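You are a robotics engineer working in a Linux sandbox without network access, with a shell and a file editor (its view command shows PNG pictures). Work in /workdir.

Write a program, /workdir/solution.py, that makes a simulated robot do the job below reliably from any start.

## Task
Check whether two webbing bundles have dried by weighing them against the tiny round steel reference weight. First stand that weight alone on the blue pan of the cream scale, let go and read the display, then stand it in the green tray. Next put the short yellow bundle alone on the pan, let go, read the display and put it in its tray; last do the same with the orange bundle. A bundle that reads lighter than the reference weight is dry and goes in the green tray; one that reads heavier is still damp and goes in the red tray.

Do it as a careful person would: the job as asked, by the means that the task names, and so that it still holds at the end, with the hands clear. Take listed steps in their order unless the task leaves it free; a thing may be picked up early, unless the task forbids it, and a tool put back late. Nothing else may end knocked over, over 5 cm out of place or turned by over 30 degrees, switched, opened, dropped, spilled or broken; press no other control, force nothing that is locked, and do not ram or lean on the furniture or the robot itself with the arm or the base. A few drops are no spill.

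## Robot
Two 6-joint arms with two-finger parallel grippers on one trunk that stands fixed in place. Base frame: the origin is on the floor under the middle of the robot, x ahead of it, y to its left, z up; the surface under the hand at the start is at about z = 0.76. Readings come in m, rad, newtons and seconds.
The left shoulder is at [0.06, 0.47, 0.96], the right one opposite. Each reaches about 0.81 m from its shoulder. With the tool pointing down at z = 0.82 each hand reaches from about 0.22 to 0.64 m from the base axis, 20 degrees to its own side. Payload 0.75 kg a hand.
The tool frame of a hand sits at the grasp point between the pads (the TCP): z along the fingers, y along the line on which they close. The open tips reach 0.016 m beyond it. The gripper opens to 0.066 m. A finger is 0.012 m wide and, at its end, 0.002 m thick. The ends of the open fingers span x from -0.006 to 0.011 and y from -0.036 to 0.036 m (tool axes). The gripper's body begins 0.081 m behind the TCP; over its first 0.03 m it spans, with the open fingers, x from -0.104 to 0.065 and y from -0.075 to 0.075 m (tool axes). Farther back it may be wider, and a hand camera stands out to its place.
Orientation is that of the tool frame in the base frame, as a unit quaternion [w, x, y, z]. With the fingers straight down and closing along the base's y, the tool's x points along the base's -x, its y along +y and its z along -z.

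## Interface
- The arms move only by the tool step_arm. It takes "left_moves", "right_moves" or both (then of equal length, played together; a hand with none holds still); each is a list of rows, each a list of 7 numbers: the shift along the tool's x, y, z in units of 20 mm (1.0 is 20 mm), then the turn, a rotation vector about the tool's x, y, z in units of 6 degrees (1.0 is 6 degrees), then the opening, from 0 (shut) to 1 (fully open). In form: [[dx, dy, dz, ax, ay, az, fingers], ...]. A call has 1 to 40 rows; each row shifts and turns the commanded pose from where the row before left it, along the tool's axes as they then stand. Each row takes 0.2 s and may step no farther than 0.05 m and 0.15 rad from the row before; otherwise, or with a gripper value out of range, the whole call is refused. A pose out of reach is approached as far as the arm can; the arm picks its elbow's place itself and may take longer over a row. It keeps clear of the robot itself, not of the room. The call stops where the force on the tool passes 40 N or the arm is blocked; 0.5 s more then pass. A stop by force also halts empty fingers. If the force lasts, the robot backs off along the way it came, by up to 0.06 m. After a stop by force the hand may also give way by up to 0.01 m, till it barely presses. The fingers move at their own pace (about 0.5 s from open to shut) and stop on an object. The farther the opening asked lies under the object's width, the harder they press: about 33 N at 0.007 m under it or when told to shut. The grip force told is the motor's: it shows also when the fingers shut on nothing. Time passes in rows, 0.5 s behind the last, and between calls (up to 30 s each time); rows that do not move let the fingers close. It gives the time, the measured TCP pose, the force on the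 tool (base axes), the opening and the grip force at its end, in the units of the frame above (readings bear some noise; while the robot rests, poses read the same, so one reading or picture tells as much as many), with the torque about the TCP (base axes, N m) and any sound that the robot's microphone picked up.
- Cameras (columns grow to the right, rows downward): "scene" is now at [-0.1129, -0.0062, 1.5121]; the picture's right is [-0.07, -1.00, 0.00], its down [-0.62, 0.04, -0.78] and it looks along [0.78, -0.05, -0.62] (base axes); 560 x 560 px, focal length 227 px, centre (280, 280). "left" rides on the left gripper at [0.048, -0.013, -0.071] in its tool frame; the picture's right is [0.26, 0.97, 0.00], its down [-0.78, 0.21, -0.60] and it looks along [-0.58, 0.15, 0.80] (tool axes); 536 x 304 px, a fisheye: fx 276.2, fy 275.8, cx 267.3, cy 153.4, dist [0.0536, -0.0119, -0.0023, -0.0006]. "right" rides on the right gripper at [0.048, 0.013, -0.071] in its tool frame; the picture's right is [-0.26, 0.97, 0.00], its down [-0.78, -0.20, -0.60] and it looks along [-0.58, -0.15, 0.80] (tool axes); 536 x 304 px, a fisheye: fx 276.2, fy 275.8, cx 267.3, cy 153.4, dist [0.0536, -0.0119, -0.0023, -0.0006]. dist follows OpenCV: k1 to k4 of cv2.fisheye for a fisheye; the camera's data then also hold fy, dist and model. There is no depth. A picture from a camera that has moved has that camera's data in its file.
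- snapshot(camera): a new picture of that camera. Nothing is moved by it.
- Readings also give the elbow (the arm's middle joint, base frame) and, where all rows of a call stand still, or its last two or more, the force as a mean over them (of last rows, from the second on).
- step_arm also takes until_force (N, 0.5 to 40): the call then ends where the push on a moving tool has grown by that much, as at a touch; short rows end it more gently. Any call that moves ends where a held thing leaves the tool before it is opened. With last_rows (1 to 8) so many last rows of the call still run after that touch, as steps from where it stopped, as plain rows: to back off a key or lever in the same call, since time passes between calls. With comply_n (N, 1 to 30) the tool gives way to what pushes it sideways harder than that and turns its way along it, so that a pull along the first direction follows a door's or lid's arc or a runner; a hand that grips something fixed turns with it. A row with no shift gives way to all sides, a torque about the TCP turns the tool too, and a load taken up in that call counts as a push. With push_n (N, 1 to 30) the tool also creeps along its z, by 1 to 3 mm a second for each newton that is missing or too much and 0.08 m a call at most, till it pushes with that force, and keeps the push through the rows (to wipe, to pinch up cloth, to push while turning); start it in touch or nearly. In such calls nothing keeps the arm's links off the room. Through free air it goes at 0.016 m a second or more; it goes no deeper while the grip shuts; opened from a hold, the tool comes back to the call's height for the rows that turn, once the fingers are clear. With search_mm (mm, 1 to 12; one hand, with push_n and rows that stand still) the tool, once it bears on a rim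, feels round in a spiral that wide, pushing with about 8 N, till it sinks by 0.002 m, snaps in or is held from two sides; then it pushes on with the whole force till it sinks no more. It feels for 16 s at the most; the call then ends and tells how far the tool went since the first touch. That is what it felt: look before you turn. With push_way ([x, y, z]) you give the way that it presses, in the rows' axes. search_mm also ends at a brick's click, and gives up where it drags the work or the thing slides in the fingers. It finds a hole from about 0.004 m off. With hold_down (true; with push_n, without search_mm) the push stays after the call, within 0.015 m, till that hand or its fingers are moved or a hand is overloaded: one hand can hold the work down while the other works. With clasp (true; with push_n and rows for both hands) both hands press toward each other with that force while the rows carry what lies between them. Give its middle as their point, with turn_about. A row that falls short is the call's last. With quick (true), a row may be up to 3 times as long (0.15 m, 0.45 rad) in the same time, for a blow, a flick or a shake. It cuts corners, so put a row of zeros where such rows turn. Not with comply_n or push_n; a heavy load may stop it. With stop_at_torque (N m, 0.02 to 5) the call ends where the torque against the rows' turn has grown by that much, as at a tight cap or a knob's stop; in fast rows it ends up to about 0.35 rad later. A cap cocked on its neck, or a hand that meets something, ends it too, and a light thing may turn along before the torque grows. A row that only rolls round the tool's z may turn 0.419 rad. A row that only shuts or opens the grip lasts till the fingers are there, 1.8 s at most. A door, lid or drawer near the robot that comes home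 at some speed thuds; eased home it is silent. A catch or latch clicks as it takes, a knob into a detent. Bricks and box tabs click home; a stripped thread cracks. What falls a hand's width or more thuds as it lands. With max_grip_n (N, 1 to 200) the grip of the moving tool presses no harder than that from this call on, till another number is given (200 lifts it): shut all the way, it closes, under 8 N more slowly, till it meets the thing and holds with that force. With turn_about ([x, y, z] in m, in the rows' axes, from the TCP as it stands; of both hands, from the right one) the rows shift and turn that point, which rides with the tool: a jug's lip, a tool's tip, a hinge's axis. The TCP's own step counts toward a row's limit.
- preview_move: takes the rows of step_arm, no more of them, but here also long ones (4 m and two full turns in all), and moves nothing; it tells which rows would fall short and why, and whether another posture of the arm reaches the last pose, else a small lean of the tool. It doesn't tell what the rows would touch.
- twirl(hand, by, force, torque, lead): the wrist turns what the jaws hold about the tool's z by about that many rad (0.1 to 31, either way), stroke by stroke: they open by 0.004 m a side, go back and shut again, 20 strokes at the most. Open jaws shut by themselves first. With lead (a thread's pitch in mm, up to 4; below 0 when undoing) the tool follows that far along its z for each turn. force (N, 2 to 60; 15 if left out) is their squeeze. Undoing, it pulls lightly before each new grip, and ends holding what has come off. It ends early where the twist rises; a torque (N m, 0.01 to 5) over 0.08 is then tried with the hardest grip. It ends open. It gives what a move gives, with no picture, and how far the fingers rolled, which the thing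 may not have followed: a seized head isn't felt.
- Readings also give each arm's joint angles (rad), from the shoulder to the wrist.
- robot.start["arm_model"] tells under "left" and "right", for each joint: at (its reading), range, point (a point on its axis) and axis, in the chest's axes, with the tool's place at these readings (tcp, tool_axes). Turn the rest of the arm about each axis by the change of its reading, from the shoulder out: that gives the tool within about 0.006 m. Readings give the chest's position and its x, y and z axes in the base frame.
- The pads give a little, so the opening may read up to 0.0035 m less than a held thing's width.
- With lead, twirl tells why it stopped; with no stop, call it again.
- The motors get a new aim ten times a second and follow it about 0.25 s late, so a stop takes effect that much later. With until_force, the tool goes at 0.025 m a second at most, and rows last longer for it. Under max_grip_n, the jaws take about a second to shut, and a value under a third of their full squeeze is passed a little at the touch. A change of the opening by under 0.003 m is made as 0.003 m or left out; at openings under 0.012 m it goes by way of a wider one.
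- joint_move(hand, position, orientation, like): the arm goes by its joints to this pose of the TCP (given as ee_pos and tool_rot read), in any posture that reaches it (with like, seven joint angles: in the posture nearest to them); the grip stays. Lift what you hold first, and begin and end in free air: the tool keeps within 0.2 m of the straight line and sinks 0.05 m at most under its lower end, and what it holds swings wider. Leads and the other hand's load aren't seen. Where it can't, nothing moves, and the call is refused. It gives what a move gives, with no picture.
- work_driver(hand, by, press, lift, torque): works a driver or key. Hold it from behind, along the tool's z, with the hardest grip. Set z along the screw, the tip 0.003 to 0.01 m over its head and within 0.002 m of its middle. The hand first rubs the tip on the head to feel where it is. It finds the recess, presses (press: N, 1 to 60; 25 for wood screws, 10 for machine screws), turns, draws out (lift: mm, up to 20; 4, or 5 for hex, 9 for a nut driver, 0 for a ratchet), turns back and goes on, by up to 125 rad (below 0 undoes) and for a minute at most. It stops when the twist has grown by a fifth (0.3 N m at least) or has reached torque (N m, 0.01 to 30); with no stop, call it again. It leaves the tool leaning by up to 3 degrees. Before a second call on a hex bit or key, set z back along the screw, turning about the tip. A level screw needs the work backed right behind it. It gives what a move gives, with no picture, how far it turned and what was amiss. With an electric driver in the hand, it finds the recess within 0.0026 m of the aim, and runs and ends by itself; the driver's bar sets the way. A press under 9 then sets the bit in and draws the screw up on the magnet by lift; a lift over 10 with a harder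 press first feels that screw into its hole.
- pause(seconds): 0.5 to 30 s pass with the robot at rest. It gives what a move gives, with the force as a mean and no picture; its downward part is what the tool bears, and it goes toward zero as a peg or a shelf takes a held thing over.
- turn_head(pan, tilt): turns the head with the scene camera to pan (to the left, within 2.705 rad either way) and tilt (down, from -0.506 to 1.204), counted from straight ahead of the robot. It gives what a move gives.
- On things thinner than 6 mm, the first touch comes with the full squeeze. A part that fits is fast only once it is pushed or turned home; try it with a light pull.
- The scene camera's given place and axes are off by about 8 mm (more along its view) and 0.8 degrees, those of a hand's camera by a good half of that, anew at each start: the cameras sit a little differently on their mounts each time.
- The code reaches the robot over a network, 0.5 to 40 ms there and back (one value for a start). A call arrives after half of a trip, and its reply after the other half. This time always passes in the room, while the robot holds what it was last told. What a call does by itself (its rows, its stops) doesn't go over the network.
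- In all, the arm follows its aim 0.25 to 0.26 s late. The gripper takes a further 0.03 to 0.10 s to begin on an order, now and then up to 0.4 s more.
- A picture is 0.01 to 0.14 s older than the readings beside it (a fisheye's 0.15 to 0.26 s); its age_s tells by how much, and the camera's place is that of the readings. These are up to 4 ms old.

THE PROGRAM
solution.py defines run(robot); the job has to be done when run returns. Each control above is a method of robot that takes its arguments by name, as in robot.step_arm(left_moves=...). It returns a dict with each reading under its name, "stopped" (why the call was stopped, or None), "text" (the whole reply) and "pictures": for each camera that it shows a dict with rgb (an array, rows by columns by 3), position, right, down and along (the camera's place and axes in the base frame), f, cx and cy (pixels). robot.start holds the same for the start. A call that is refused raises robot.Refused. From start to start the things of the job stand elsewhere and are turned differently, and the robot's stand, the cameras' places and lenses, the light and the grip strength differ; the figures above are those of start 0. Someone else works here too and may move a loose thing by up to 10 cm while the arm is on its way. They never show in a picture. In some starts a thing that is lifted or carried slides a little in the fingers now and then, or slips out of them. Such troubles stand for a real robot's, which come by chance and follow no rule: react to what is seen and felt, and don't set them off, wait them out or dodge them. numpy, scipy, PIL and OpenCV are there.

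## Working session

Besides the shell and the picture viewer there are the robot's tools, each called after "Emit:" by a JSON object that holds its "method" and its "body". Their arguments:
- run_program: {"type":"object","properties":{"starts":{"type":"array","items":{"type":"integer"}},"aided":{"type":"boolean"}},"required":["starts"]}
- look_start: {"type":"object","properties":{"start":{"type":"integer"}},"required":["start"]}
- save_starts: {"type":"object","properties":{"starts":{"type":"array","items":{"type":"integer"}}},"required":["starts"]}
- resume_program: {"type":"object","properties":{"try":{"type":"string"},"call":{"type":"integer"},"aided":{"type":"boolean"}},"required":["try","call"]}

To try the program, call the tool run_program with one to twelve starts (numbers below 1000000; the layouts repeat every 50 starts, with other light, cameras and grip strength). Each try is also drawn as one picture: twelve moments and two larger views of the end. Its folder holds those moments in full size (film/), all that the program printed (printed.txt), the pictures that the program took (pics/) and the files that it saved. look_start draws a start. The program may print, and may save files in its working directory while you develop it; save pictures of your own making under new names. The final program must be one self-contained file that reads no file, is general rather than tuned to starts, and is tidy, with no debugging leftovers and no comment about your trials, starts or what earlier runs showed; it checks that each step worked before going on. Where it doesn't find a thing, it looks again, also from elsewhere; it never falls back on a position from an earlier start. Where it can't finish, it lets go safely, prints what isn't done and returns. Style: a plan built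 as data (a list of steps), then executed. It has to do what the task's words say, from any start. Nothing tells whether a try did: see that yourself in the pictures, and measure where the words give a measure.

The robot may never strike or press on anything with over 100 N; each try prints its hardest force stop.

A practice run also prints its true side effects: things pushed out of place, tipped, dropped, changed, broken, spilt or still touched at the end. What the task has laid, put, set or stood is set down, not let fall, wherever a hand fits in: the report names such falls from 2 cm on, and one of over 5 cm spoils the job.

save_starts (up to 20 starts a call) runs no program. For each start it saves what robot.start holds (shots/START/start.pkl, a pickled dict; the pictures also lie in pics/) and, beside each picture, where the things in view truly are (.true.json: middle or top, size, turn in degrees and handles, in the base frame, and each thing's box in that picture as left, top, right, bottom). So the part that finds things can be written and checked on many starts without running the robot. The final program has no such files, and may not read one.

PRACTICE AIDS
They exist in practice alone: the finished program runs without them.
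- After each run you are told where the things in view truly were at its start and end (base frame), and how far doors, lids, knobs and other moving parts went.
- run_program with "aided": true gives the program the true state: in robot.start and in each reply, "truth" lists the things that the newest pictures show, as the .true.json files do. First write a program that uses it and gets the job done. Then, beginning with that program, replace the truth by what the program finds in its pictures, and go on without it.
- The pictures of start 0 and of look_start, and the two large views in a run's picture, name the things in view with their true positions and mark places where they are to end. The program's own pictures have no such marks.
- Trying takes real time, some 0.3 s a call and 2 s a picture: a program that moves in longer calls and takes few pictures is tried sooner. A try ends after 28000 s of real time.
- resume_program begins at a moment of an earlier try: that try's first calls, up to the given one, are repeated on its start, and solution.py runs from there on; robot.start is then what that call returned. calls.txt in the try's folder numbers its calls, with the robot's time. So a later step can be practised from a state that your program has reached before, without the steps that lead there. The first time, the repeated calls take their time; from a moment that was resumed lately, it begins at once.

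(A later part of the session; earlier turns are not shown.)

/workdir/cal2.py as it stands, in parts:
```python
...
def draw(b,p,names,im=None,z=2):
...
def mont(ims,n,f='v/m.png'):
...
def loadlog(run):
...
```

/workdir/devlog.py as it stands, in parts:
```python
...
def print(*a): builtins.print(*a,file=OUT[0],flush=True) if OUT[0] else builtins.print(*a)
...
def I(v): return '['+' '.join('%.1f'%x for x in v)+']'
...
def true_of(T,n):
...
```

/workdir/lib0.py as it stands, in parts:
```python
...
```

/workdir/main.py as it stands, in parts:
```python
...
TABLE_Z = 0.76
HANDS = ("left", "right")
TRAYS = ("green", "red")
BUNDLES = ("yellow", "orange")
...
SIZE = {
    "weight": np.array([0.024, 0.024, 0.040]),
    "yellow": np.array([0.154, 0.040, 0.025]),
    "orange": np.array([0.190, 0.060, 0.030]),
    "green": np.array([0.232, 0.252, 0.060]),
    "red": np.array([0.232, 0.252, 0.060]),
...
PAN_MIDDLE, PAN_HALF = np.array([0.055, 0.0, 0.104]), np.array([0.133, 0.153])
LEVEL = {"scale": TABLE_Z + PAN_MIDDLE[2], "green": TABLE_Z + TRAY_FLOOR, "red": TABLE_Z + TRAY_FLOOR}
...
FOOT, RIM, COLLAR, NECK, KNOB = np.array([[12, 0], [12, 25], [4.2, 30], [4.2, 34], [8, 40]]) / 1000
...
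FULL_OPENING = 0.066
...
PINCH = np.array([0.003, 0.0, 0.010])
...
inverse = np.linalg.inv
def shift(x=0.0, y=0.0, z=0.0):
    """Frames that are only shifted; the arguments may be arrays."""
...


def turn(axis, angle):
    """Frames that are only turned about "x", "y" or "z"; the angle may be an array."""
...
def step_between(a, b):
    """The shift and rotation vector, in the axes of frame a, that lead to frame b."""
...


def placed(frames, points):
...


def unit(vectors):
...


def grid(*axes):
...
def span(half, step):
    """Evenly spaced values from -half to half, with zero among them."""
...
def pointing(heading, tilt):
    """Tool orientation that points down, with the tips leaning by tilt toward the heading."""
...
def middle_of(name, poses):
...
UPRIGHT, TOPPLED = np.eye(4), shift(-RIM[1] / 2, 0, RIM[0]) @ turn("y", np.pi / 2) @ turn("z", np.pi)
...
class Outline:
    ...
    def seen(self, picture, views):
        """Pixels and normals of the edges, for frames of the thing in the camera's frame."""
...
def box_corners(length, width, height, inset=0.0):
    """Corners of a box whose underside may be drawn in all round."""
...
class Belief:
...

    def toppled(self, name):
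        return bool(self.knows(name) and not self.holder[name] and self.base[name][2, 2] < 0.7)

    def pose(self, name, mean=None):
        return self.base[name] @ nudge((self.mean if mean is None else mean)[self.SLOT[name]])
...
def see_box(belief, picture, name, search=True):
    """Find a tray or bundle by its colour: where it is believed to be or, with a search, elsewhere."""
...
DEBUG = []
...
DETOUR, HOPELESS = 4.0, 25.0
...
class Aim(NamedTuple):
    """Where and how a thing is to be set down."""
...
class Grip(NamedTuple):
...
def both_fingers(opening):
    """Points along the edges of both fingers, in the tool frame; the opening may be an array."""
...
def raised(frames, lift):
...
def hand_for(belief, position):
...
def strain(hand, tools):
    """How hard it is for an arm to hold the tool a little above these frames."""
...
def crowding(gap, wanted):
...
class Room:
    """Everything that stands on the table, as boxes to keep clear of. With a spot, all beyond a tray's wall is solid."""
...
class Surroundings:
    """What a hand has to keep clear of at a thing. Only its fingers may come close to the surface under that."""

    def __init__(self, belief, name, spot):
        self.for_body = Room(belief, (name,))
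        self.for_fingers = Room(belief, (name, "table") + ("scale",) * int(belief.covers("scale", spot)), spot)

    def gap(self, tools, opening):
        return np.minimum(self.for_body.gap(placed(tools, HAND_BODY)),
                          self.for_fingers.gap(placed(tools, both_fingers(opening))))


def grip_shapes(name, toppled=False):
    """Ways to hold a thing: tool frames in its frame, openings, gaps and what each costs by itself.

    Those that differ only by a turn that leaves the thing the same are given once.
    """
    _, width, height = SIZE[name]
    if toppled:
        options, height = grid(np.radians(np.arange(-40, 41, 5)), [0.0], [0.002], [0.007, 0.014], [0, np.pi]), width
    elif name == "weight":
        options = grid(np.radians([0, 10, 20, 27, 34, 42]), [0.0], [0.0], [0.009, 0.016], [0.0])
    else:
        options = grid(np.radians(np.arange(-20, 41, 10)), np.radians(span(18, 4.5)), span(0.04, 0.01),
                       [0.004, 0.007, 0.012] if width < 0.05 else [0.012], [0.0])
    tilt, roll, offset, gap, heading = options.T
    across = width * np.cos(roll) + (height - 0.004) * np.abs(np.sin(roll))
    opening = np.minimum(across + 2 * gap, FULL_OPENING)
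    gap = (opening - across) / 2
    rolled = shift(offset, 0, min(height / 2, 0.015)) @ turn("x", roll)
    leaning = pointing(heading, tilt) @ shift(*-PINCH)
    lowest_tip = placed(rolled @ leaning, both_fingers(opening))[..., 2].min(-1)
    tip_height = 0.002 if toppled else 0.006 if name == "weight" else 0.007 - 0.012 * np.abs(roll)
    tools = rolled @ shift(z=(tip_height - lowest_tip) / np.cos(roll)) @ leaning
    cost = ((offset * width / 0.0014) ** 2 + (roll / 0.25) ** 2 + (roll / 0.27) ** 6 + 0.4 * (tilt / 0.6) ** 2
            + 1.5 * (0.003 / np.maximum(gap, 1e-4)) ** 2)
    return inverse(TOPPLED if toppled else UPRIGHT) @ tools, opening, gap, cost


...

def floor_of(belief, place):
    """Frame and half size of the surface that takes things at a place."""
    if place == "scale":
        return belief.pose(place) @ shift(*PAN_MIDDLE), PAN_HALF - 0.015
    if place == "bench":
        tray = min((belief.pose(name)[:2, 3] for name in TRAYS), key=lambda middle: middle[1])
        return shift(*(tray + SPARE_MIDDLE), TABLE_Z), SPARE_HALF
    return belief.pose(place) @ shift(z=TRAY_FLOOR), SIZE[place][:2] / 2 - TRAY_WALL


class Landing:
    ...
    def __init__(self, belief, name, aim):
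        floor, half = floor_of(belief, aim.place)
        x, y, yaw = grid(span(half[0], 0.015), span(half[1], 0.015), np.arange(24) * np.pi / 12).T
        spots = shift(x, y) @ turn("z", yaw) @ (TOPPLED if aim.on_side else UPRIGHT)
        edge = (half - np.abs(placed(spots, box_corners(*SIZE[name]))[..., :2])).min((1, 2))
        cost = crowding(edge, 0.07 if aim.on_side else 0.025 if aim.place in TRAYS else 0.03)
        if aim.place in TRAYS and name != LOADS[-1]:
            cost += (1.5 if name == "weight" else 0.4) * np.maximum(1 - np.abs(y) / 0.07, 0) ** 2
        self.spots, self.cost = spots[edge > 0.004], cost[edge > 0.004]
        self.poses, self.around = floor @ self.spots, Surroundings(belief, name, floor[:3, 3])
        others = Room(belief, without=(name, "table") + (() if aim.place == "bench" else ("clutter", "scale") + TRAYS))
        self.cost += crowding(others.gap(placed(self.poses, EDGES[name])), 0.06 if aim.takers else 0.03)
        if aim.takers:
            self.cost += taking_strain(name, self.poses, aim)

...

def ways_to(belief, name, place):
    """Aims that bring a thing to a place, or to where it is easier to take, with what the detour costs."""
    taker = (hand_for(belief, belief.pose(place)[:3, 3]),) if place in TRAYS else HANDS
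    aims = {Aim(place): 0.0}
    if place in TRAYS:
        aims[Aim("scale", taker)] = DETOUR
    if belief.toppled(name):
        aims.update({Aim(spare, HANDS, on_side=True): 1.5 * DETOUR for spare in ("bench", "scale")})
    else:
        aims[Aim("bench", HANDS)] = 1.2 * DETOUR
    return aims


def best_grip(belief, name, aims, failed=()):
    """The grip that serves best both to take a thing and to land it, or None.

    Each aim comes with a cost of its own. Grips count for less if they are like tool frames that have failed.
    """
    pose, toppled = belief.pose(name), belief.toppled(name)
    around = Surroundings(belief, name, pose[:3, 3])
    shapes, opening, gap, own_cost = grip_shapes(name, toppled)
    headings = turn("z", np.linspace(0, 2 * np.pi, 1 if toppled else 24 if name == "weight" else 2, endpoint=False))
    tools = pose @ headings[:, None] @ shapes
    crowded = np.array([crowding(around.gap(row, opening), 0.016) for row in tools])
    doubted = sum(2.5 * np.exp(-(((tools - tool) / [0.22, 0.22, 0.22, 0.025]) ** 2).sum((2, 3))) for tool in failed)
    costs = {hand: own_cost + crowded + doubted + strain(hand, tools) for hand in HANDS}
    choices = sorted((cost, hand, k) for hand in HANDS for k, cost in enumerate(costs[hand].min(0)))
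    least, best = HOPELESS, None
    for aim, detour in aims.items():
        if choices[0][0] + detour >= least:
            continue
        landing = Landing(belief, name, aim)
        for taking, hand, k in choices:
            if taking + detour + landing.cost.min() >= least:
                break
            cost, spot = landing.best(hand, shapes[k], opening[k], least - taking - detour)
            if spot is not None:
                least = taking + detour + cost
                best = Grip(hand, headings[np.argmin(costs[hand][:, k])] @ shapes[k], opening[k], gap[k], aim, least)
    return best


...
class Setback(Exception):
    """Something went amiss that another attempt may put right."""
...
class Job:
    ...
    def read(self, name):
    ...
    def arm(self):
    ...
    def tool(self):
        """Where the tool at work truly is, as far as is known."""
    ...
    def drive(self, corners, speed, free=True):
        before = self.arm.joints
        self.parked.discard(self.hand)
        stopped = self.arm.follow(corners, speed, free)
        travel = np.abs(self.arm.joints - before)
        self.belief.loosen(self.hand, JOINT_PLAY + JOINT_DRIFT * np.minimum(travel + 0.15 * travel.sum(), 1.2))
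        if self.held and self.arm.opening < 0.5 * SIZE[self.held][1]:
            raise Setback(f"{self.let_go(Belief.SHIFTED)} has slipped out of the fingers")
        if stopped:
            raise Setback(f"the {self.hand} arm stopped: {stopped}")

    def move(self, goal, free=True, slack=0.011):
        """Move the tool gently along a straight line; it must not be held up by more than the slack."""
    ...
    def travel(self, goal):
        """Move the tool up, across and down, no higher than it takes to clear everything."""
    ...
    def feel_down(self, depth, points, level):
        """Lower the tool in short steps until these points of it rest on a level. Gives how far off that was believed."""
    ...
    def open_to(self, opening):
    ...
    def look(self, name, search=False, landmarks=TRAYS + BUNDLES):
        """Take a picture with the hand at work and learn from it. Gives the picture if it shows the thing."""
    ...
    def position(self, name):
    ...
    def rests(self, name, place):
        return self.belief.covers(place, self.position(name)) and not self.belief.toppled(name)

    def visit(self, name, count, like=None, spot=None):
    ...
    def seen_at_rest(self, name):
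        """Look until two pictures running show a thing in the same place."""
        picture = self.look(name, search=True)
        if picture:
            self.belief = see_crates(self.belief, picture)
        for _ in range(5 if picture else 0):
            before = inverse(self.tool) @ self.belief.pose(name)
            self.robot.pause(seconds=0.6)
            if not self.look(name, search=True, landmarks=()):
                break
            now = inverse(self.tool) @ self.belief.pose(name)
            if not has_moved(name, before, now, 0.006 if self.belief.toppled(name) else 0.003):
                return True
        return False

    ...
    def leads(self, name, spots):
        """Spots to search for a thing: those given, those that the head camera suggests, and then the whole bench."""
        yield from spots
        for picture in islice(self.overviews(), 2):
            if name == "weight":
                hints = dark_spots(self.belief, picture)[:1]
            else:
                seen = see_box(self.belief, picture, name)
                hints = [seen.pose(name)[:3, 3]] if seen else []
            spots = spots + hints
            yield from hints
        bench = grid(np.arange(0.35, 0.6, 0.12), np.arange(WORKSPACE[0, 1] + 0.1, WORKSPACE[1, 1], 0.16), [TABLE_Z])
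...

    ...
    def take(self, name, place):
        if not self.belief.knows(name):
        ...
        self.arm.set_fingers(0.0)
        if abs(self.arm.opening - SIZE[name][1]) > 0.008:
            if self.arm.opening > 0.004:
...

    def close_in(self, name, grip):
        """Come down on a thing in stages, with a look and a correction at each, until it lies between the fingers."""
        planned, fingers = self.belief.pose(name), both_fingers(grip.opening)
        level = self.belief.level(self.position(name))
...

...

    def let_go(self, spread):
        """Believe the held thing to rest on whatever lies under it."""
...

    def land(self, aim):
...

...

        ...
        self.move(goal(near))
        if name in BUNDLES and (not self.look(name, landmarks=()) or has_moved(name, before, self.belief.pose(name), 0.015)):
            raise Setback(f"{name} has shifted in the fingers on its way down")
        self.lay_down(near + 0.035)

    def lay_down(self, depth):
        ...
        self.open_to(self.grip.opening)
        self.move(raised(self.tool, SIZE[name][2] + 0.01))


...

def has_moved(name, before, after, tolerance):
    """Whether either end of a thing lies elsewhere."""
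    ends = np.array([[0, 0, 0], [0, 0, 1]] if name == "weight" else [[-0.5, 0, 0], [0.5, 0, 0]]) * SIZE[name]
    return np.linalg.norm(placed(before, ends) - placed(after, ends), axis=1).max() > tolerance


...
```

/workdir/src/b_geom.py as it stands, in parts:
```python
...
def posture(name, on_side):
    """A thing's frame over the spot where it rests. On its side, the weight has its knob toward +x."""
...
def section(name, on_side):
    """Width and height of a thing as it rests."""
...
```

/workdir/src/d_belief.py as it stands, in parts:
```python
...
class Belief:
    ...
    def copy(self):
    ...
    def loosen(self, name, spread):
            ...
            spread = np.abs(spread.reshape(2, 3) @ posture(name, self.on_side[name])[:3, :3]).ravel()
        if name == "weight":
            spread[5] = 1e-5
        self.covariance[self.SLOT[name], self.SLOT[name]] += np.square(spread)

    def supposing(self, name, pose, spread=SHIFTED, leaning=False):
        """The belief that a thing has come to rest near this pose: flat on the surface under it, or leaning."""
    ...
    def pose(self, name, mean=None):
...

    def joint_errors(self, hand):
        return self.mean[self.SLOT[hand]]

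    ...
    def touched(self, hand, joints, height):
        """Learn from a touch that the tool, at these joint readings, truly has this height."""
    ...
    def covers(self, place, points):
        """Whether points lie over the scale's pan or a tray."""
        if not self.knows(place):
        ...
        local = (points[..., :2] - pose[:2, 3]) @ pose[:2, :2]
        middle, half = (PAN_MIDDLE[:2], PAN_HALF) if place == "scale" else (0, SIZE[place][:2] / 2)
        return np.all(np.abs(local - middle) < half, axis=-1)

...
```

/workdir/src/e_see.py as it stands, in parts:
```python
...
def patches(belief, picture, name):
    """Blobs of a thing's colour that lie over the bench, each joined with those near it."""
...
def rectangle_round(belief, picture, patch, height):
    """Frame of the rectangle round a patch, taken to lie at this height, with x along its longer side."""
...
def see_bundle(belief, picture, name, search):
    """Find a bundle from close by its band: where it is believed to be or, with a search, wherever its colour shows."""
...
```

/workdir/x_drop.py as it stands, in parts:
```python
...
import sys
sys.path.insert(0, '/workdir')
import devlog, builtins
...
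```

```bash
cd /workdir; cat ed1.py; cat > /tmp/e.py <<'P'
import sys; sys.path.insert(0,'/workdir')
from ed1 import *
F='src/f_plan.py'
s=open(F).read()
a=s.index('def grip_shapes('); b=s.index('def floor_of(')
s=s[:a]+'''def grip_shapes(name, on_side):
    """Ways to hold a thing: tool frames over the face it rests on, openings, gaps and what each costs by itself.

    Those that differ only by a turn that leaves the thing the same are given once.
    """
    width, height = section(name, on_side)
    if name in BUNDLES:
        options = grid(np.radians(np.arange(-20, 41, 10)), np.radians(span(18, 4.5)), span(0.04, 0.01),
                       [0.004, 0.007, 0.012] if width < 0.05 else [0.012], [0.0])
    elif on_side:
        options = grid(np.radians(np.arange(-40, 41, 5)), [0.0], [0.002], [0.007, 0.014], [0, np.pi])
    else:
        options = grid(np.radians([0, 10, 20, 27, 34, 42]), [0.0], [0.0], [0.009, 0.016], [0.0])
    tilt, roll, offset, gap, heading = options.T
    across = width * np.cos(roll) + (height - 0.004) * np.abs(np.sin(roll))
    opening = np.minimum(across + 2 * gap, FULL_OPENING)
    gap = (opening - across) / 2
    rolled = shift(offset, 0, min(height / 2, 0.015)) @ turn("x", roll)
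    slanted = pointing(heading, tilt) @ shift(*-PINCH)
    lowest_tip = placed(rolled @ slanted, both_fingers(opening))[..., 2].min(-1)
    tip_height = max(0.007, height - 0.028) - 0.012 * np.abs(roll) if name in BUNDLES else 0.002 if on_side else 0.006
    tools = rolled @ shift(z=(tip_height - lowest_tip) / np.cos(roll)) @ slanted
    cost = ((offset * SIZE[name][1] / 0.0014) ** 2 + (roll / 0.25) ** 2 + (roll / 0.27) ** 6 + 0.4 * (tilt / 0.6) ** 2
            + 1.5 * (0.003 / np.maximum(gap, 1e-4)) ** 2)
    return tools, opening, gap, cost


def taking_strain(name, poses, aim):
    """How hard it will be for the best of the takers to grip a thing at these poses with a well-slanted hand."""
    tools, _, _, cost = grip_shapes(name, aim.on_side)
    if name == "weight" and aim.on_side:
        tools = tools[tools[:, 0, 2] < -0.55]
    else:
        tools = np.concatenate(turn("z", [[0], [np.pi]]) @ tools[(tools[:, 2, 2] > -0.9) & (cost < cost.min() + 0.6)])
    footings = poses @ inverse(posture(name, aim.on_side))
    return np.min([strain(hand, footings @ tool) for hand in aim.takers for tool in tools], axis=0)


'''+s[b:]
s=s.replace('(TOPPLED if aim.on_side else UPRIGHT)','posture(name, aim.on_side)')
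s=s.replace('cost = crowding(edge, 0.07 if aim.on_side else 0.025 if aim.place in TRAYS else 0.03)',
 'cost = crowding(edge, 0.07 if name == "weight" and aim.on_side else 0.025 if aim.place in TRAYS else 0.03)')
a=s.index('def ways_to('); b=s.index('    crowded = np.array(')
s=s[:a]+'''def ways_to(belief, name, place):
    """Aims that bring a thing to a place, or to where it is easier to take, with what the detour costs.

    A bundle may stay on its side; the weight has to be stood up in the end.
    """
    taker = (hand_for(belief, belief.pose(place)[:3, 3]),) if place in TRAYS else HANDS
    on_side = name in BUNDLES and belief.on_side[name]
    aims = {Aim(place, (), on_side): 0.0}
    if place in TRAYS:
        aims[Aim("scale", taker, on_side)] = DETOUR
    if belief.toppled(name):
        aims.update({Aim(spare, HANDS, True): 1.5 * DETOUR for spare in ("bench", "scale")})
    else:
        aims[Aim("bench", HANDS, on_side)] = 1.2 * DETOUR
    return aims


def best_grip(belief, name, aims, failed=()):
    """The grip that serves best both to take a thing and to land it, or None.

    Each aim comes with a cost of its own. Grips count for less if they are like tool frames that have failed.
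    """
    footing, into = belief.footing(name), inverse(posture(name, belief.on_side[name]))
    around = Surroundings(belief, name, None if belief.leaning[name] else footing[:3, 3])
    shapes, opening, gap, own_cost = grip_shapes(name, belief.on_side[name])
    count = 2 if name in BUNDLES else 1 if belief.toppled(name) else 24
    headings = turn("z", np.linspace(0, 2 * np.pi, count, endpoint=False))
    tools = footing @ headings[:, None] @ shapes
'''+s[b:]
s=s.replace('landing.best(hand, shapes[k], opening[k]','landing.best(hand, into @ shapes[k], opening[k]')
s=s.replace('''                best = Grip(hand, headings[np.argmin(costs[hand][:, k])] @ shapes[k], opening[k], gap[k], aim, least)''',
'''                tool = into @ headings[np.argmin(costs[hand][:, k])] @ shapes[k]
                best = Grip(hand, tool, opening[k], gap[k], aim, least)''')
s=s.replace('''    """What a hand has to keep clear of at a thing. Only its fingers may come close to the surface under that."""

    def __init__(self, belief, name, spot):
        self.for_body = Room(belief, (name,))
        self.for_fingers = Room(belief, (name, "table") + ("scale",) * int(belief.covers("scale", spot)), spot)
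''','''    """What a hand has to keep clear of at a thing. Its fingers may come close to a spot where that rests flat."""

    def __init__(self, belief, name, spot):
        self.for_body = self.for_fingers = Room(belief, (name,))
        if spot is not None:
            self.for_fingers = Room(belief, (name, "table") + ("scale",) * int(belief.covers("scale", spot)), spot)
''')
open(F,'w').write(s)

F='src/d_belief.py'
s=open(F).read()
s=s.replace('''    def joint_errors(self, hand):''','''    def toppled(self, name):
        return name == "weight" and self.on_side[name]

    def joint_errors(self, hand):''')
s=s.replace('''            if name == "weight":
                spot, ahead = placed(pose, inverse(rest)[None, :3, 3] * [0, 0, 1])[0], pose[:2, 2] + [1e-9, 0]
            else:
                spot, ahead = middle_of(name, pose), pose[:2, 0]
''','''            if result.toppled(name):
                spot, ahead = (pose @ shift(z=RIM[1] / 2))[:3, 3], pose[:2, 2]
            else:
                spot, ahead = middle_of(name, pose), pose[:2, 0]
''')
s=s.replace('''        """Whether points lie over the scale's pan or a tray."""''','''        """Whether points lie over a tray or the scale's pan. Those higher than the pan get the benefit of the doubt."""''')
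s=s.replace('''        middle, half = (PAN_MIDDLE[:2], PAN_HALF) if place == "scale" else (0, SIZE[place][:2] / 2)
        return np.all(np.abs(local - middle) < half, axis=-1)''','''        if place in TRAYS:
            return np.all(np.abs(local) < SIZE[place][:2] / 2, axis=-1)
        return np.all(np.abs(local - PAN_MIDDLE[:2]) < PAN_HALF + 0.015 * (points[..., 2:] > LEVEL[place] - 0.005), axis=-1)''')
open(F,'w').write(s)

F='src/h_job.py'
s=open(F).read()
def r(a,b):
    global s
    assert s.count(a)==1,(s.count(a),a)
    s=s.replace(a,b)
r('self.arm.opening < 0.5 * SIZE[self.held][1]','self.arm.opening < 0.012')
r('''        return self.belief.covers(place, self.position(name)) and not self.belief.toppled(name)
''','''        return self.belief.covers(place, self.position(name)) and not self.askew(name)

    def askew(self, name):
        return self.belief.toppled(name) or self.belief.leaning[name]
''')
r('0.006 if self.belief.toppled(name) else 0.003','0.006 if self.askew(name) else 0.003')
r('''                seen = see_box(self.belief, picture, name)
                hints = [seen.pose(name)[:3, 3]] if seen else []
''','''                hints = [rectangle_round(self.belief, picture, patch, TABLE_Z + 0.05)[:3, 3]
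                         for patch in islice(patches(self.belief, picture, name), 2)]
''')
r('abs(self.arm.opening - SIZE[name][1]) > 0.008','abs(self.arm.opening - section(name, self.belief.on_side[name])[0]) > 0.008')
a=s.index('        planned, fingers = self.belief.pose(name), both_fingers'); b=s.index('    def let_go(')
s=s[:a]+'''        planned, footing, fingers = self.belief.pose(name), self.belief.footing(name), both_fingers(grip.opening)
        up = unit(np.cross(footing[:3, 1], np.cross([0, 0, 1], footing[:3, 1])))
        tips = placed(inverse(footing) @ planned @ grip.tool, fingers)[:, 2].reshape(2, -1).min(1)
        depths = section(name, self.belief.on_side[name])[1] - tips
        hover = (depths.max() + 0.007) / (up @ footing[:3, 2])

        def goal(lift):
            return shift(*lift * up) @ self.belief.pose(name) @ grip.tool

        def check(landmarks):
            if not self.look(name, landmarks=landmarks) or has_moved(name, planned, self.belief.pose(name), 0.024):
                raise Setback(f"{name} is not seen where it was")

        self.failed.append(goal(0))
        self.travel(standing_back(goal(hover), 0.045))
        self.open_to(grip.opening)
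        check(TRAYS)
        self.move(goal(hover + 0.015))
        for _ in range(4):
            check(())
            lift = (self.tool - goal(0))[:3, 3] @ up
            miss = step_between(self.tool, goal(lift))
            if (lift < hover + 0.005 and abs(miss[0]) < 0.004 and abs(miss[5]) < 0.04
                    and abs(miss[1]) < max(0.35 * grip.gap, 0.0012)):
                break
            self.move(goal(hover), slack=0.008)
        by_touch = (self.belief.toppled(name) or depths.min() < 0.012) and not self.belief.leaning[name]
        for lift in (hover - 0.016, 0.006 * by_touch):
            self.move(goal(lift), free=False, slack=0.006)
        if by_touch:
            error = self.feel_down(0.03, fingers, footing[2, 3])
            if error > 0.009:
                raise Setback(f"a finger met something on the way down to {name}")
            self.belief.touched(self.hand, self.arm.joints, self.tool[2, 3] - error)

'''+s[b:]
r('''        if name in BUNDLES and (not self.look(name, landmarks=()) or has_moved(name, before, self.belief.pose(name), 0.015)):
            raise Setback(f"{name} has shifted in the fingers on its way down")
''','''        if name in BUNDLES and aim.place in TRAYS:
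            if not self.look(name, landmarks=()) or has_moved(name, before, self.belief.pose(name), 0.017):
                raise Setback(f"{name} has shifted in the fingers on its way down")
''')
r('''        self.move(raised(self.tool, SIZE[name][2] + 0.01))''','''        self.move(raised(self.tool, min(section(name, self.belief.on_side[name])[1], 0.04) + 0.01))''')
r('''def has_moved(name, before, after, tolerance):
    """Whether either end of a thing lies elsewhere."""
    ends = np.array([[0, 0, 0], [0, 0, 1]] if name == "weight" else [[-0.5, 0, 0], [0.5, 0, 0]]) * SIZE[name]
    return np.linalg.norm(placed(before, ends) - placed(after, ends), axis=1).max() > tolerance
''','''def standing_back(tool, lift):
    """A higher tool frame, drawn back so that its camera keeps in view what lies under the given one."""
    back = 0.025 + lift * np.clip(tool[2, 0] / tool[2, 2], 0, 1)
    return shift(*back * unit(tool[:3, 0] * [1, 1, 0])) @ raised(tool, lift)


def has_moved(name, before, after, tolerance):
    """Whether an end of the weight or a corner of a bundle lies elsewhere."""
    ends = np.array([[0, 0, 0], [0, 0, 1]]) * SIZE[name] if name == "weight" else box_corners(*SIZE[name])
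    return np.linalg.norm(placed(before, ends) - placed(after, ends), axis=1).max() > tolerance
''')
open(F,'w').write(s)
P
python /tmp/e.py && ./build.sh && python -c "import main" && grep -n "TOPPLED\|UPRIGHT" main.py *.py | head; cat cal2.py; cat t_y.py; cat x_drop.py; cat devlog.py
```

```text
import re
def sub(f,a,b,n=1):
    s=open('src/'+f).read(); assert s.count(a)>=1,(f,a); assert n==0 or s.count(a)==n,(f,a,s.count(a)); open('src/'+f,'w').write(s.replace(a,b))
def between(f,a,b,new):
    s=open('src/'+f).read(); i=s.index(a); j=s.index(b,i+1) if b else len(s); open('src/'+f,'w').write(s[:i]+new+s[j:])
fallback1.py:213:UPRIGHT, TOPPLED = np.eye(4), shift(-RIM[1] / 2, 0, RIM[0]) @ turn("y", np.pi / 2) @ turn("z", np.pi)
fallback1.py:466:            spot, ahead, posture = pose[:3, 3], pose[:2, 0], UPRIGHT
fallback1.py:468:            spot, ahead, posture = (pose @ shift(z=RIM[1] / 2))[:3, 3], pose[:2, 2], TOPPLED
fallback1.py:470:            spot, ahead, posture = pose[:3, 3], (1, 0), UPRIGHT
fallback1.py:900:    return (inverse(camera) @ shift(*spots.T) @ turn("z", yaws) @ TOPPLED).reshape(-1, 4, 4)
fallback1.py:1077:    return inverse(TOPPLED if toppled else UPRIGHT) @ tools, opening, gap, cost
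fallback1.py:1107:        spots = shift(x, y) @ turn("z", yaw) @ (TOPPLED if aim.on_side else UPRIGHT)
t_plan.py:41:            step(b.supposing('weight',shift(*p,0)@turn('z',rng.uniform(0,6.28))@TOPPLED),'weight',{'t':'scale','p':['scale','green'][k%2],'g':'green'}[mode])
from main import *
import main
from lib0 import load,truth,pose
import pickle
from dev import find
np.set_printoptions(suppress=True,precision=4,linewidth=200)
def mkpic(e):
    if e['cam']=='scene': return Picture('scene',e['pic'])
    h=e['cam']; return Picture(h,e['pic'],joints_for(h,frame(*pose(e['r'],h))),e['r'][h+'_opening'])
def base(D):
    b=Belief(); st=D['start']; T=st['truth']
    for h in HANDS: b.reset(h+' camera',inverse(frame(*pose(st,h)))@Picture(h,st['pictures'][h]).given_pose,[.004,.004,.005,.006,.006,.006])
    for n,tn in (('green','green pass tray'),('red','red reject tray')):
        t=find(T,tn)['top']; b.reset(n,shift(t[0],t[1],.76),[3e-4]*6)
    t=find(T,'counting scale pan')['top']; b.reset('scale',shift(t[0]-.055,t[1],.76),[3e-4]*6)
    for n,L in (('yellow',.154),('orange',.19)):
        t=find(T,'webbing bundle',L); b.reset(n,shift(*t['centre'][:2],.76)@turn('z',np.radians(t['yaw'])),[3e-4]*5+[.006])
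    t=find(T,'check weight'); b.reset('weight',shift(*t['centre'][:2],.76),[3e-4]*6)
    for h in HANDS:
        for e in D['log']:
            if e['kind']=='snap' and e['cam']==h and e['h']==h and e['r'][h+'_opening']>.065:
                r=see_fingers(b,mkpic(e)); print(h,e['tag'],None if r is None else r.mean[r.SLOT[h+' camera']]*1000)
                if r: b=r; break
    return b
def draw(b,p,names,im=None,z=2):
    im=cv2.resize(p.rgb,None,fx=z,fy=z,interpolation=cv2.INTER_CUBIC)
    for n in names:
        if n!='fingers' and not b.knows(n): continue
        V=b.view(p,n)
        if n=='fingers': P=FINGERS.points
        elif n=='weight': P=WEIGHT_RIMS.moved(facing(V)).points
        elif n=='scale': P=np.vstack([SCALE_TOP.points,SCALE_FRONT.points])
        else: C=CORNERS[n]; P=np.vstack([np.linspace(C[i],C[j],25) for i,j in BOX_EDGES])
        Q=placed(V,P)
        for u,v in p.project(Q[Q[:,2]>0.01]):
            if abs(u)<2000 and abs(v)<2000: cv2.circle(im,(int((u+.5)*z),int((v+.5)*z)),1,(255,0,255),-1)
    return im
def mont(ims,n,f='v/m.png'):
    ims=list(ims)
    while len(ims)%n: ims.append(ims[0]*0)
    cv2.imwrite(f,np.vstack([np.hstack(ims[i:i+n]) for i in range(0,len(ims),n)])[...,::-1])
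if __name__=='__main__':
  import time
  D=pickle.load(open('runs/007_start3/log.pkl','rb')); b0=base(D); ims=[]
  for e in D['log']:
    if e['kind']=='snap' and e['tag'] in('w0','w1','w2','y0','y1','y2'):
        p=mkpic(e); b=b0; t=time.time()
        for n in ('green','yellow'):
            r=see_box(b,p,n); print(e['tag'],n,r is not None,end=' '); b=r or b
        print(time.time()-t)
        if e['tag'][0]=='w': r=see_weight(b,p); print(DEBUG); DEBUG.clear(); b=r or b
        ims.append(draw(b,p,['green','yellow','weight','fingers']))
  mont(ims,2)

def newclutter(b):
    b=b.copy()
    if not hasattr(b,'on_side'):
        b.on_side=dict.fromkeys(SIZE,False); b.leaning=dict.fromkeys(SIZE,False); b.on_side['weight']=bool(b.knows('weight') and not b.holder['weight'] and b.base['weight'][2,2]<.7)
    if len(b.clutter) and isinstance(b.clutter[0],tuple): b.clutter=np.array([[p[:2,3]-s[:2]/2,p[:2,3]+s[:2]/2] for p,s in b.clutter])
    return b
def loadlog(run):
    import glob
    L=pickle.load(open(sorted(glob.glob(f'runs/*{run}'))[-1]+'/log.pkl','rb'))
    for e in L:
        e['b0']=newclutter(e['b0']); e['b']=e['b'] and newclutter(e['b'])
    return L
from cal2 import *
from devlog import true_of,I
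ims=[]
for run in ['012_start12','012_start28','012_start41','014_start1010']:
    L=loadlog(run); p=L[0]['p']; b=L[0]['b0'].copy(); b=find_scale(b,p)
    for n in TRAYS: b=see_box(b,p,n) or b
    t=true_of(L[0]['truth'],'yellow'); print(run,t['centre'],t['yaw'])
    for patch,g in guesses(b,p,'yellow'):
        r,c=fit_box(g,p,'yellow',patch); print('  ',patch.sum(),g.pose('yellow')[:3,3],len(rim_rays(g,p,'yellow',patch,patch&False,1.3)),c,r and r.pose('yellow')[:3,3])
    c=p.project(placed(inverse(b.camera(p)),np.array([t['centre']])))[0].astype(int); z=5
    im=p.rgb.copy(); im[p.coloured('yellow')>0]=(255,0,255)
    ims.append(cv2.resize(im[c[1]-25:c[1]+25,c[0]-30:c[0]+30],None,fx=z,fy=z,interpolation=cv2.INTER_NEAREST))
mont(ims,4)
# drop things mid-carry again and again; log how they come to lie, with pictures
import sys
sys.path.insert(0, '/workdir')
import devlog, builtins
from devlog import I,true_of
from main import *
def experiment(names,times=3):
  def go(spy):
    rng=np.random.default_rng(int(abs(spy.start['left_ee_pos'][0]*1e4+spy.start['pictures']['scene']['position'][0]*1e5)))
    job=Job(spy); job.survey()
    for name in names:
      try:
        for place in ('scale','red' if name=='orange' else 'green'):
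            for k in range(times):
                job.attempt(job.take,name,place,times=5)
                spy.force_drop=f=rng.uniform(.05,.85)
                try: job.land(job.grip.aim)
                except Setback as e: job.back_off()
                spy.pause(seconds=1.5); job.snapshot(job.hand); t=true_of(spy.truth,name)
                if not t:
                    next(job.overviews()); t=true_of(spy.truth,name)
                msg='DROPPED %s to %s at %.2f: %s'%(name,place,f,t and (t['centre'],t['yaw'],t['tilt'],t['foot_top_z'])); builtins.print(msg); devlog.print(msg)
                if t and (t['tilt']>5 or name=='weight'):
                    spot=np.array(t['centre']); job.use(hand_for(job.belief,spot)); keep=job.belief.copy()
                    for _ in job.visit(name,4,spot=spot):
                        job.look(name,search=True)
                    if name!='weight' and STOP_AT_TILT: raise Unfinished('tilted')
            job.put(name,place)
      except Unfinished as e:
        builtins.print('unfinished',e); devlog.print('unfinished',e); job.give_up()
    job.park()
  return go
STOP_AT_TILT=True
def run(robot):
    devlog.run(robot,experiment(BUNDLES))
import main, pickle, copy, time, traceback, numpy as np
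from main import *
np.set_printoptions(suppress=True,precision=3,linewidth=200)
import builtins,os
OUT=[None]
def print(*a): builtins.print(*a,file=OUT[0],flush=True) if OUT[0] else builtins.print(*a)
def descr(T):
    x=-T[:3,0]; h=np.arctan2(x[1],x[0]); l=(turn('z',-h)@T)[:3,2]
    return '%s h%.0f t%.0f r%.0f'%(T[:3,3],np.degrees(h),np.degrees(np.arctan2(l[0],-l[2])),np.degrees(np.arcsin(T[2,1])))
def bare(p):
    q=copy.copy(p); q.__dict__={k:v for k,v in p.__dict__.items() if k not in('smooth','hsv','_gradients','edge_field')}; return q
def I(v): return '['+' '.join('%.1f'%x for x in v)+']'
class Spy:
    def __init__(s,r): s.r=r; s.n=0; s.last=r.start; s.truth=r.start.get('truth'); s.reading=r.start; s.moves=[]; s.drop=s.force_drop=None
    def __getattr__(s,k):
        f=getattr(s.r,k)
        if k in('start','Refused'): return f
        def g(**kw):
            cut=None
            if k=='step_arm' and s.drop is not None:
                (key,rows),=kw.items(); cut=max(1,int(s.drop*(len(rows)-4))); s.drop=None
                w=s.reading[key[:-6]+'_opening']/.066; rows=[list(r) for r in rows[:cut+4]]
                for r in rows[cut-1:cut+2]: r[6]=min(1,w+.15)
                kw={key:rows}
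            s.n+=1; out=f(**kw)
            if cut:
                s.n+=1; out=f(**{key:[[0]*7]*4}); out['stopped']='DROP at row %d'%cut
            s.last=out
            if 'left_ee_pos' in out: s.reading=out
            if k=='snapshot': s.truth=out.get('truth')
            if k in('step_arm','joint_move','pause'):
                s.moves.append((s.n,k,{a:b for a,b in out.items() if a not in('pictures','truth')}))
                extra=[l for l in out['text'].split('\n') if any(w in l.lower() for w in('sound','heard','thud','reach','slid','slip'))]
                if out['stopped'] or extra: print('   !!',s.n,out['stopped'],extra)
            return out
        return g
def true_of(T,n):
    for t in T or []:
        if n=='weight' and t['name']=='check weight' or t['name']=='webbing bundle' and n in BUNDLES and abs(t['size'][0]-SIZE[n][0])<1e-3 and t['size'][2]<.035: return t
def run(robot,job_class=None,drops=()):
    OUT[0]=open('dev.txt','w'); main.print=lambda *a:(builtins.print(*a),print('>>',*a))[0]
    spy=Spy(robot); log=[]; J=main.Job
    def wrap(name,after=None,before=None):
        f=getattr(J,name); f=getattr(f,'orig',f)
        def g(self,*a,**k):
            c=before(self,*a,**k) if before else None
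            try: r=f(self,*a,**k)
            except Setback: 
                if name in('move','travel'): after(self,None,c,*a,**k)
                raise
            if after: after(self,r,c,*a,**k)
            return r
        g.orig=f; setattr(J,name,g)
    def moved(tag):
        def f(self,r,c,goal,*a,**k):
            d=step_between(goal,self.tool); w=(self.tool[:3,3]-goal[:3,3])*1e3
            print(' #%d %s %s %s err %s rot %s F%s op%.1f'%(spy.n,self.hand[0],tag,descr(goal),I(w),I(np.degrees(d[3:])),I(spy.reading[self.hand+'_contact_force']),self.arm.opening*1e3))
        return f
    def arm_drop(self,*a,**k):
        if self.held and spy.landing:
            key=(self.held,self.homes.get(self.held)=='scale'); spy.landing=False
            if spy.force_drop is not None: spy.drop,spy.force_drop=spy.force_drop,None
            if key in drops: spy.drop=drops.pop(key); print('DROP',key,spy.drop)
    wrap('move',moved('move')); wrap('travel',moved('trav'),arm_drop)
    wrap('land',None,lambda self,*a:setattr(spy,'landing',True)); spy.landing=False
    def snapped(self,p,c,cam): log.append(dict(n=spy.n,p=bare(p),b0=self.belief.copy(),truth=spy.truth,held=self.held,name=None,ok=None,b=None,t=spy.reading['time']))
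    wrap('snapshot',snapped)
    def pre(self,name,*a,**k):
        main.DEBUG.clear(); return (self.tool,self.belief.pose(name) if self.belief.knows(name) else np.eye(4),time.process_time())
    def looked(self,r,c,name,*a,**k):
        e=log[-1]; e.update(name=name,ok=r is not None,b=self.belief.copy()); P=self.belief.pose(name) if self.belief.knows(name) else np.eye(4); s=''
        if self.held==name: rel=step_between(c[1],P); P=self.tool@P
        else: rel=step_between(inverse(c[0])@c[1],inverse(self.tool)@P)
        t=true_of(spy.truth,name)
        if t: s='true-err %s z%.3f%s'%(I((placed(P,(SIZE[name]*[0,0,.5])[None])[0]-t['centre'])*1e3),t['centre'][2],' TILT%d/%d'%(t['tilt'],np.degrees(np.arccos(min(1,P[2,2])))) if t['tilt']>5 else '')+('' if name=='weight' else ' %.1f'%((np.degrees(np.arctan2(P[1,0],P[0,0]))-t['yaw']+90)%180-90))
        print(' #%d   look%d %s %s change %s %s %s %s %.1fs'%(spy.n,len(log)-1,name,'ok' if r else 'FAIL',I(rel[:3]*1e3),I(np.degrees(rel[3:])),s,main.DEBUG[-3:] or '',time.process_time()-c[2]))
    wrap('look',looked,pre)
    wrap('choose_grip',lambda self,g,c,name,*a: print(' no grip') if g is None else print(' grip',name,g.hand,descr(self.belief.pose(name)@g.tool),'op%.0f gap%.0f off%.0f C%.1f'%(g.opening*1e3,g.gap*1e3,g.tool[0,3]*1e3,g.cost),tuple(g.aim)))
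    def surveyed(self,r,c):
        print(' survey',{n:I(self.belief.pose(n)[:2,3]*1e3) for n in SIZE if self.belief.knows(n)},[(I(a*1e3),I(b*1e3)) for a,b in self.belief.clutter])
    wrap('survey',surveyed)
    wrap('let_go',lambda self,r,c,*a: print(' #%d let go'%spy.n,descr(self.tool),'thing',(self.tool@c)[:3,3],'tilt %.1f'%np.degrees(np.arccos(min(1,(self.tool@c)[2,2])))),lambda self,*a:self.belief.pose(self.held))
    wrap('feel_down',lambda self,r,c,*a: print(' #%d touch err %.1f F%s'%(spy.n,r*1e3,I(spy.reading[self.hand+'_contact_force']))))
    arm=[]; F=getattr(Arm.follow,'orig',Arm.follow)
    def follow(self,corners,speed,free=True):
        lag=self.lag.copy(); r=F(self,corners,speed,free); arm.append(dict(n=spy.n,hand=self.hand,corners=np.array(corners),speed=speed,free=free,lag=lag,command=self.command,joints=self.joints,opening=self.opening,stopped=r)); return r
    follow.orig=F; Arm.follow=follow
    try:
        if job_class: job_class(spy)
        else: main.run(spy)
    finally: pickle.dump(log,open('log.pkl','wb')); pickle.dump((arm,spy.moves),open('arm.pkl','wb')); builtins.print('calls',spy.n,'pictures',len(log),'time',spy.reading['time'])
```

```bash
cd /workdir; ls runs | tr '\n' ' '; cat > t_lean.py <<'P'
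from cal2 import *
from devlog import true_of,I
import sys,time
# usage: t_lean.py MODE runs...   MODE t: only tilted; f: only flat
mode=sys.argv[1]; ims=[]
for run in sys.argv[2:]:
    L=loadlog(run)
    for k,e in enumerate(L):
        n=e['name']
        if n not in BUNDLES or e['held'] or e['p'].camera=='scene': continue
        t=true_of(e['truth'],n)
        if not t: continue
        tilted=5<t['tilt']<175
        if tilted!=(mode=='t'): continue
        p=e['p']; b=e['b0']; DEBUG.clear(); t0=time.time()
        r=see_bundle(b,p,n,True); s='NONE'
        if r:
            P=r.pose(n); s='err %s yaw %.0f pitch %.0f roll %.0f lean %d side %d'%(I((middle_of(n,P)-t['centre'])*1e3),(np.degrees(np.arctan2(P[1,0],P[0,0]))-t['yaw']+90)%180-90,np.degrees(np.arcsin(P[2,0])),np.degrees(np.arctan2(P[2,1],P[2,2])),r.leaning[n],r.on_side[n])
        if mode=='t' or (r and r.leaning[n]) or (not r and e['ok']):
            print(run,k,n,'tilt',t['tilt'],s,'%.1fs'%(time.time()-t0),[d[1:3] for d in DEBUG if d[0]=='lean'])
            im=draw(r,p,[n],z=1) if r else p.rgb.copy(); cv2.putText(im,'%s %d'%(run,k),(5,20),0,.6,(255,0,0),2); ims.append(im)
if ims: mont(ims[:24],4)
P
python t_lean.py t 016_start13 016_start15 016_start16 016_start17 016_start18
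```

```text
002_start1 005_start0 006_start1 007_start2 007_start3 008_start0 009_start14 009_start20 009_start27 009_start4 009_start46 009_start9 010_start9 011_start14 011_start20 011_start27 011_start9 012_start12 012_start14 012_start27 012_start28 012_start30 012_start33 012_start41 012_start5 013_start1006 013_start1007 013_start1008 013_start1010 014_start1006 014_start1010 015_start1010 016_start11 016_start13 016_start15 016_start16 016_start17 016_start18 017_start14 017_start27 017_start4 017_start54 017_start64 016_start13 52 orange tilt 40 err [-4.0 -6.8 11.7] yaw -0 pitch -41 roll 7 lean 1 side 0 3.7s [(np.float64(21.3), 0.0), (np.float64(32.7), 0.66), (np.float64(58.5), 0.0)]
016_start13 53 orange tilt 40 NONE 2.8s [(np.float64(32.3), 0.0), (np.float64(34.3), 0.0), (np.float64(51.9), 0.0)]
016_start13 54 orange tilt 40 NONE 4.1s [(np.float64(23.1), 0.0), (np.float64(23.4), 0.0), (np.float64(25.9), 0.0), (np.float64(26.2), 0.0)]
016_start13 55 orange tilt 40 err [-4.0 3.3 -0.5] yaw 2 pitch -38 roll -1 lean 1 side 0 4.2s [(np.float64(4.7), 0.93), (np.float64(12.2), 0.0), (np.float64(17.1), 0.0)]
016_start15 10 yellow tilt 47 err [1.6 1.2 -1.1] yaw -1 pitch 19 roll 43 lean 1 side 0 4.4s [(np.float64(3.2), 0.84), (np.float64(3.9), 0.84), (np.float64(6.3), 0.0), (np.float64(7.7), 0.0), (np.float64(11.1), 0.0), (np.float64(13.5), 0.0)]
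016_start15 11 yellow tilt 47 err [0.7 4.3 2.9] yaw -0 pitch 17 roll 44 lean 1 side 0 4.7s [(np.float64(3.6), 0.83), (np.float64(4.4), 0.84), (np.float64(5.5), 0.66), (np.float64(5.6), 0.63), (np.float64(6.9), 0.0), (np.float64(7.2), 0.71)]
016_start15 12 yellow tilt 47 err [-4.6 6.0 1.7] yaw -0 pitch 17 roll 66 lean 1 side 1 3.6s [(np.float64(3.3), 0.76), (np.float64(4.7), 0.85), (np.float64(7.1), 0.65), (np.float64(10.4), 0.75)]
016_start15 13 yellow tilt 47 err [-23.3 4.9 -33.4] yaw 2 pitch 0 roll -0 lean 0 side 0 0.6s []
016_start16 22 yellow tilt 30 err [-3.7 11.5 -0.7] yaw -1 pitch 26 roll 18 lean 1 side 0 3.9s [(np.float64(5.9), 0.83), (np.float64(6.2), 0.8), (np.float64(6.9), 0.83), (np.float64(7.3), 0.0), (np.float64(7.3), 0.82), (np.float64(13.5), 0.0)]
016_start16 23 yellow tilt 30 err [21.2 16.3 -3.0] yaw 2 pitch 27 roll 18 lean 1 side 0 3.8s [(np.float64(4.0), 0.5), (np.float64(5.3), 0.54), (np.float64(5.6), 0.85), (np.float64(6.5), 0.85), (np.float64(6.9), 0.0), (np.float64(9.7), 0.0)]
016_start16 24 yellow tilt 30 err [-5.3 10.7 -1.0] yaw 2 pitch 25 roll 7 lean 1 side 0 4.5s [(np.float64(4.1), 0.81), (np.float64(4.5), 0.8), (np.float64(4.6), 0.81), (np.float64(4.9), 0.74), (np.float64(5.6), 0.67), (np.float64(5.9), 0.63)]
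016_start16 25 yellow tilt 30 err [1.5 6.5 6.6] yaw 1 pitch 24 roll 12 lean 1 side 0 4.2s [(np.float64(4.6), 0.82), (np.float64(4.8), 0.78), (np.float64(5.0), 0.76), (np.float64(5.7), 0.83), (np.float64(6.2), 0.8), (np.float64(7.2), 0.92)]
016_start16 95 orange tilt 157 err [-8.7 5.8 0.8] yaw -1 pitch -21 roll -10 lean 1 side 0 4.9s [(np.float64(7.7), 0.96), (np.float64(7.8), 0.7), (np.float64(8.7), 0.62), (np.float64(9.1), 0.71), (np.float64(9.6), 0.67), (np.float64(10.1), 0.96)]
016_start16 96 orange tilt 157 err [1.5 1.3 5.1] yaw -2 pitch -22 roll 21 lean 1 side 0 6.4s [(np.float64(7.1), 0.0), (np.float64(7.8), 0.78), (np.float64(7.8), 0.8), (np.float64(10.0), 0.8), (np.float64(10.2), 0.77), (np.float64(12.0), 0.76)]
016_start16 97 orange tilt 157 err [-8.1 -0.0 0.7] yaw -1 pitch -23 roll -18 lean 1 side 0 6.4s [(np.float64(4.9), 0.78), (np.float64(5.9), 0.9), (np.float64(6.3), 0.9), (np.float64(6.5), 0.8), (np.float64(7.6), 0.82), (np.float64(8.5), 0.83)]
016_start16 98 orange tilt 157 err [-3.2 0.3 -8.1] yaw -1 pitch -20 roll -3 lean 1 side 0 5.5s [(np.float64(1.9), 0.0), (np.float64(2.2), 0.64), (np.float64(2.6), 0.74), (np.float64(2.9), 0.87), (np.float64(3.0), 0.63), (np.float64(3.6), 0.0)]
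016_start18 10 yellow tilt 38 NONE 4.0s [(np.float64(11.7), 0.0), (np.float64(11.9), 0.0), (np.float64(11.9), 0.0), (np.float64(13.1), 0.0), (np.float64(15.5), 0.0), (np.float64(16.2), 0.0)]
016_start18 11 yellow tilt 38 err [0.2 4.5 5.5] yaw 1 pitch 39 roll 10 lean 1 side 0 4.8s [(np.float64(5.3), 0.79), (np.float64(6.5), 0.71), (np.float64(7.4), 0.87), (np.float64(7.7), 0.8), (np.float64(8.5), 0.82), (np.float64(8.7), 0.8)]
016_start18 12 yellow tilt 38 err [-8.3 0.4 3.1] yaw 0 pitch -39 roll 2 lean 1 side 0 4.0s [(np.float64(18.5), 0.82), (np.float64(19.8), 0.64), (np.float64(20.9), 0.0), (np.float64(22.4), 0.0), (np.float64(26.0), 0.57)]
016_start18 13 yellow tilt 38 err [0.5 1.9 -1.9] yaw 6 pitch -42 roll 5 lean 1 side 0 4.7s [(np.float64(13.3), 0.71), (np.float64(14.8), 0.0), (np.float64(14.9), 0.0), (np.float64(15.2), 0.0), (np.float64(16.0), 0.59), (np.float64(16.0), 0.63)]
016_start18 77 orange tilt 90 err [0.6 -9.4 0.0] yaw 1 pitch -0 roll 90 lean 0 side 1 5.1s [(np.float64(5.4), 0.0), (np.float64(6.3), 0.64), (np.float64(6.4), 0.61), (np.float64(6.5), 0.0), (np.float64(8.6), 0.65), (np.float64(10.0), 0.0)]
016_start18 78 orange tilt 90 NONE 3.2s [(np.float64(4.1), 0.0), (np.float64(10.3), 0.0), (np.float64(20.8), 0.0)]
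016_start18 79 orange tilt 90 err [-11.3 -7.4 0.0] yaw -4 pitch -0 roll 90 lean 0 side 1 3.7s [(np.float64(3.9), 0.8), (np.float64(5.5), 0.78), (np.float64(5.5), 0.89), (np.float64(7.0), 0.86), (np.float64(7.8), 0.0), (np.float64(8.0), 0.0)]
016_start18 80 orange tilt 90 err [-0.4 -1.1 0.0] yaw 1 pitch -0 roll 90 lean 0 side 1 3.2s [(np.float64(3.2), 0.89), (np.float64(5.0), 0.91), (np.float64(6.0), 0.88), (np.float64(6.3), 0.87), (np.float64(6.6), 0.77), (np.float64(6.6), 0.84)]
```

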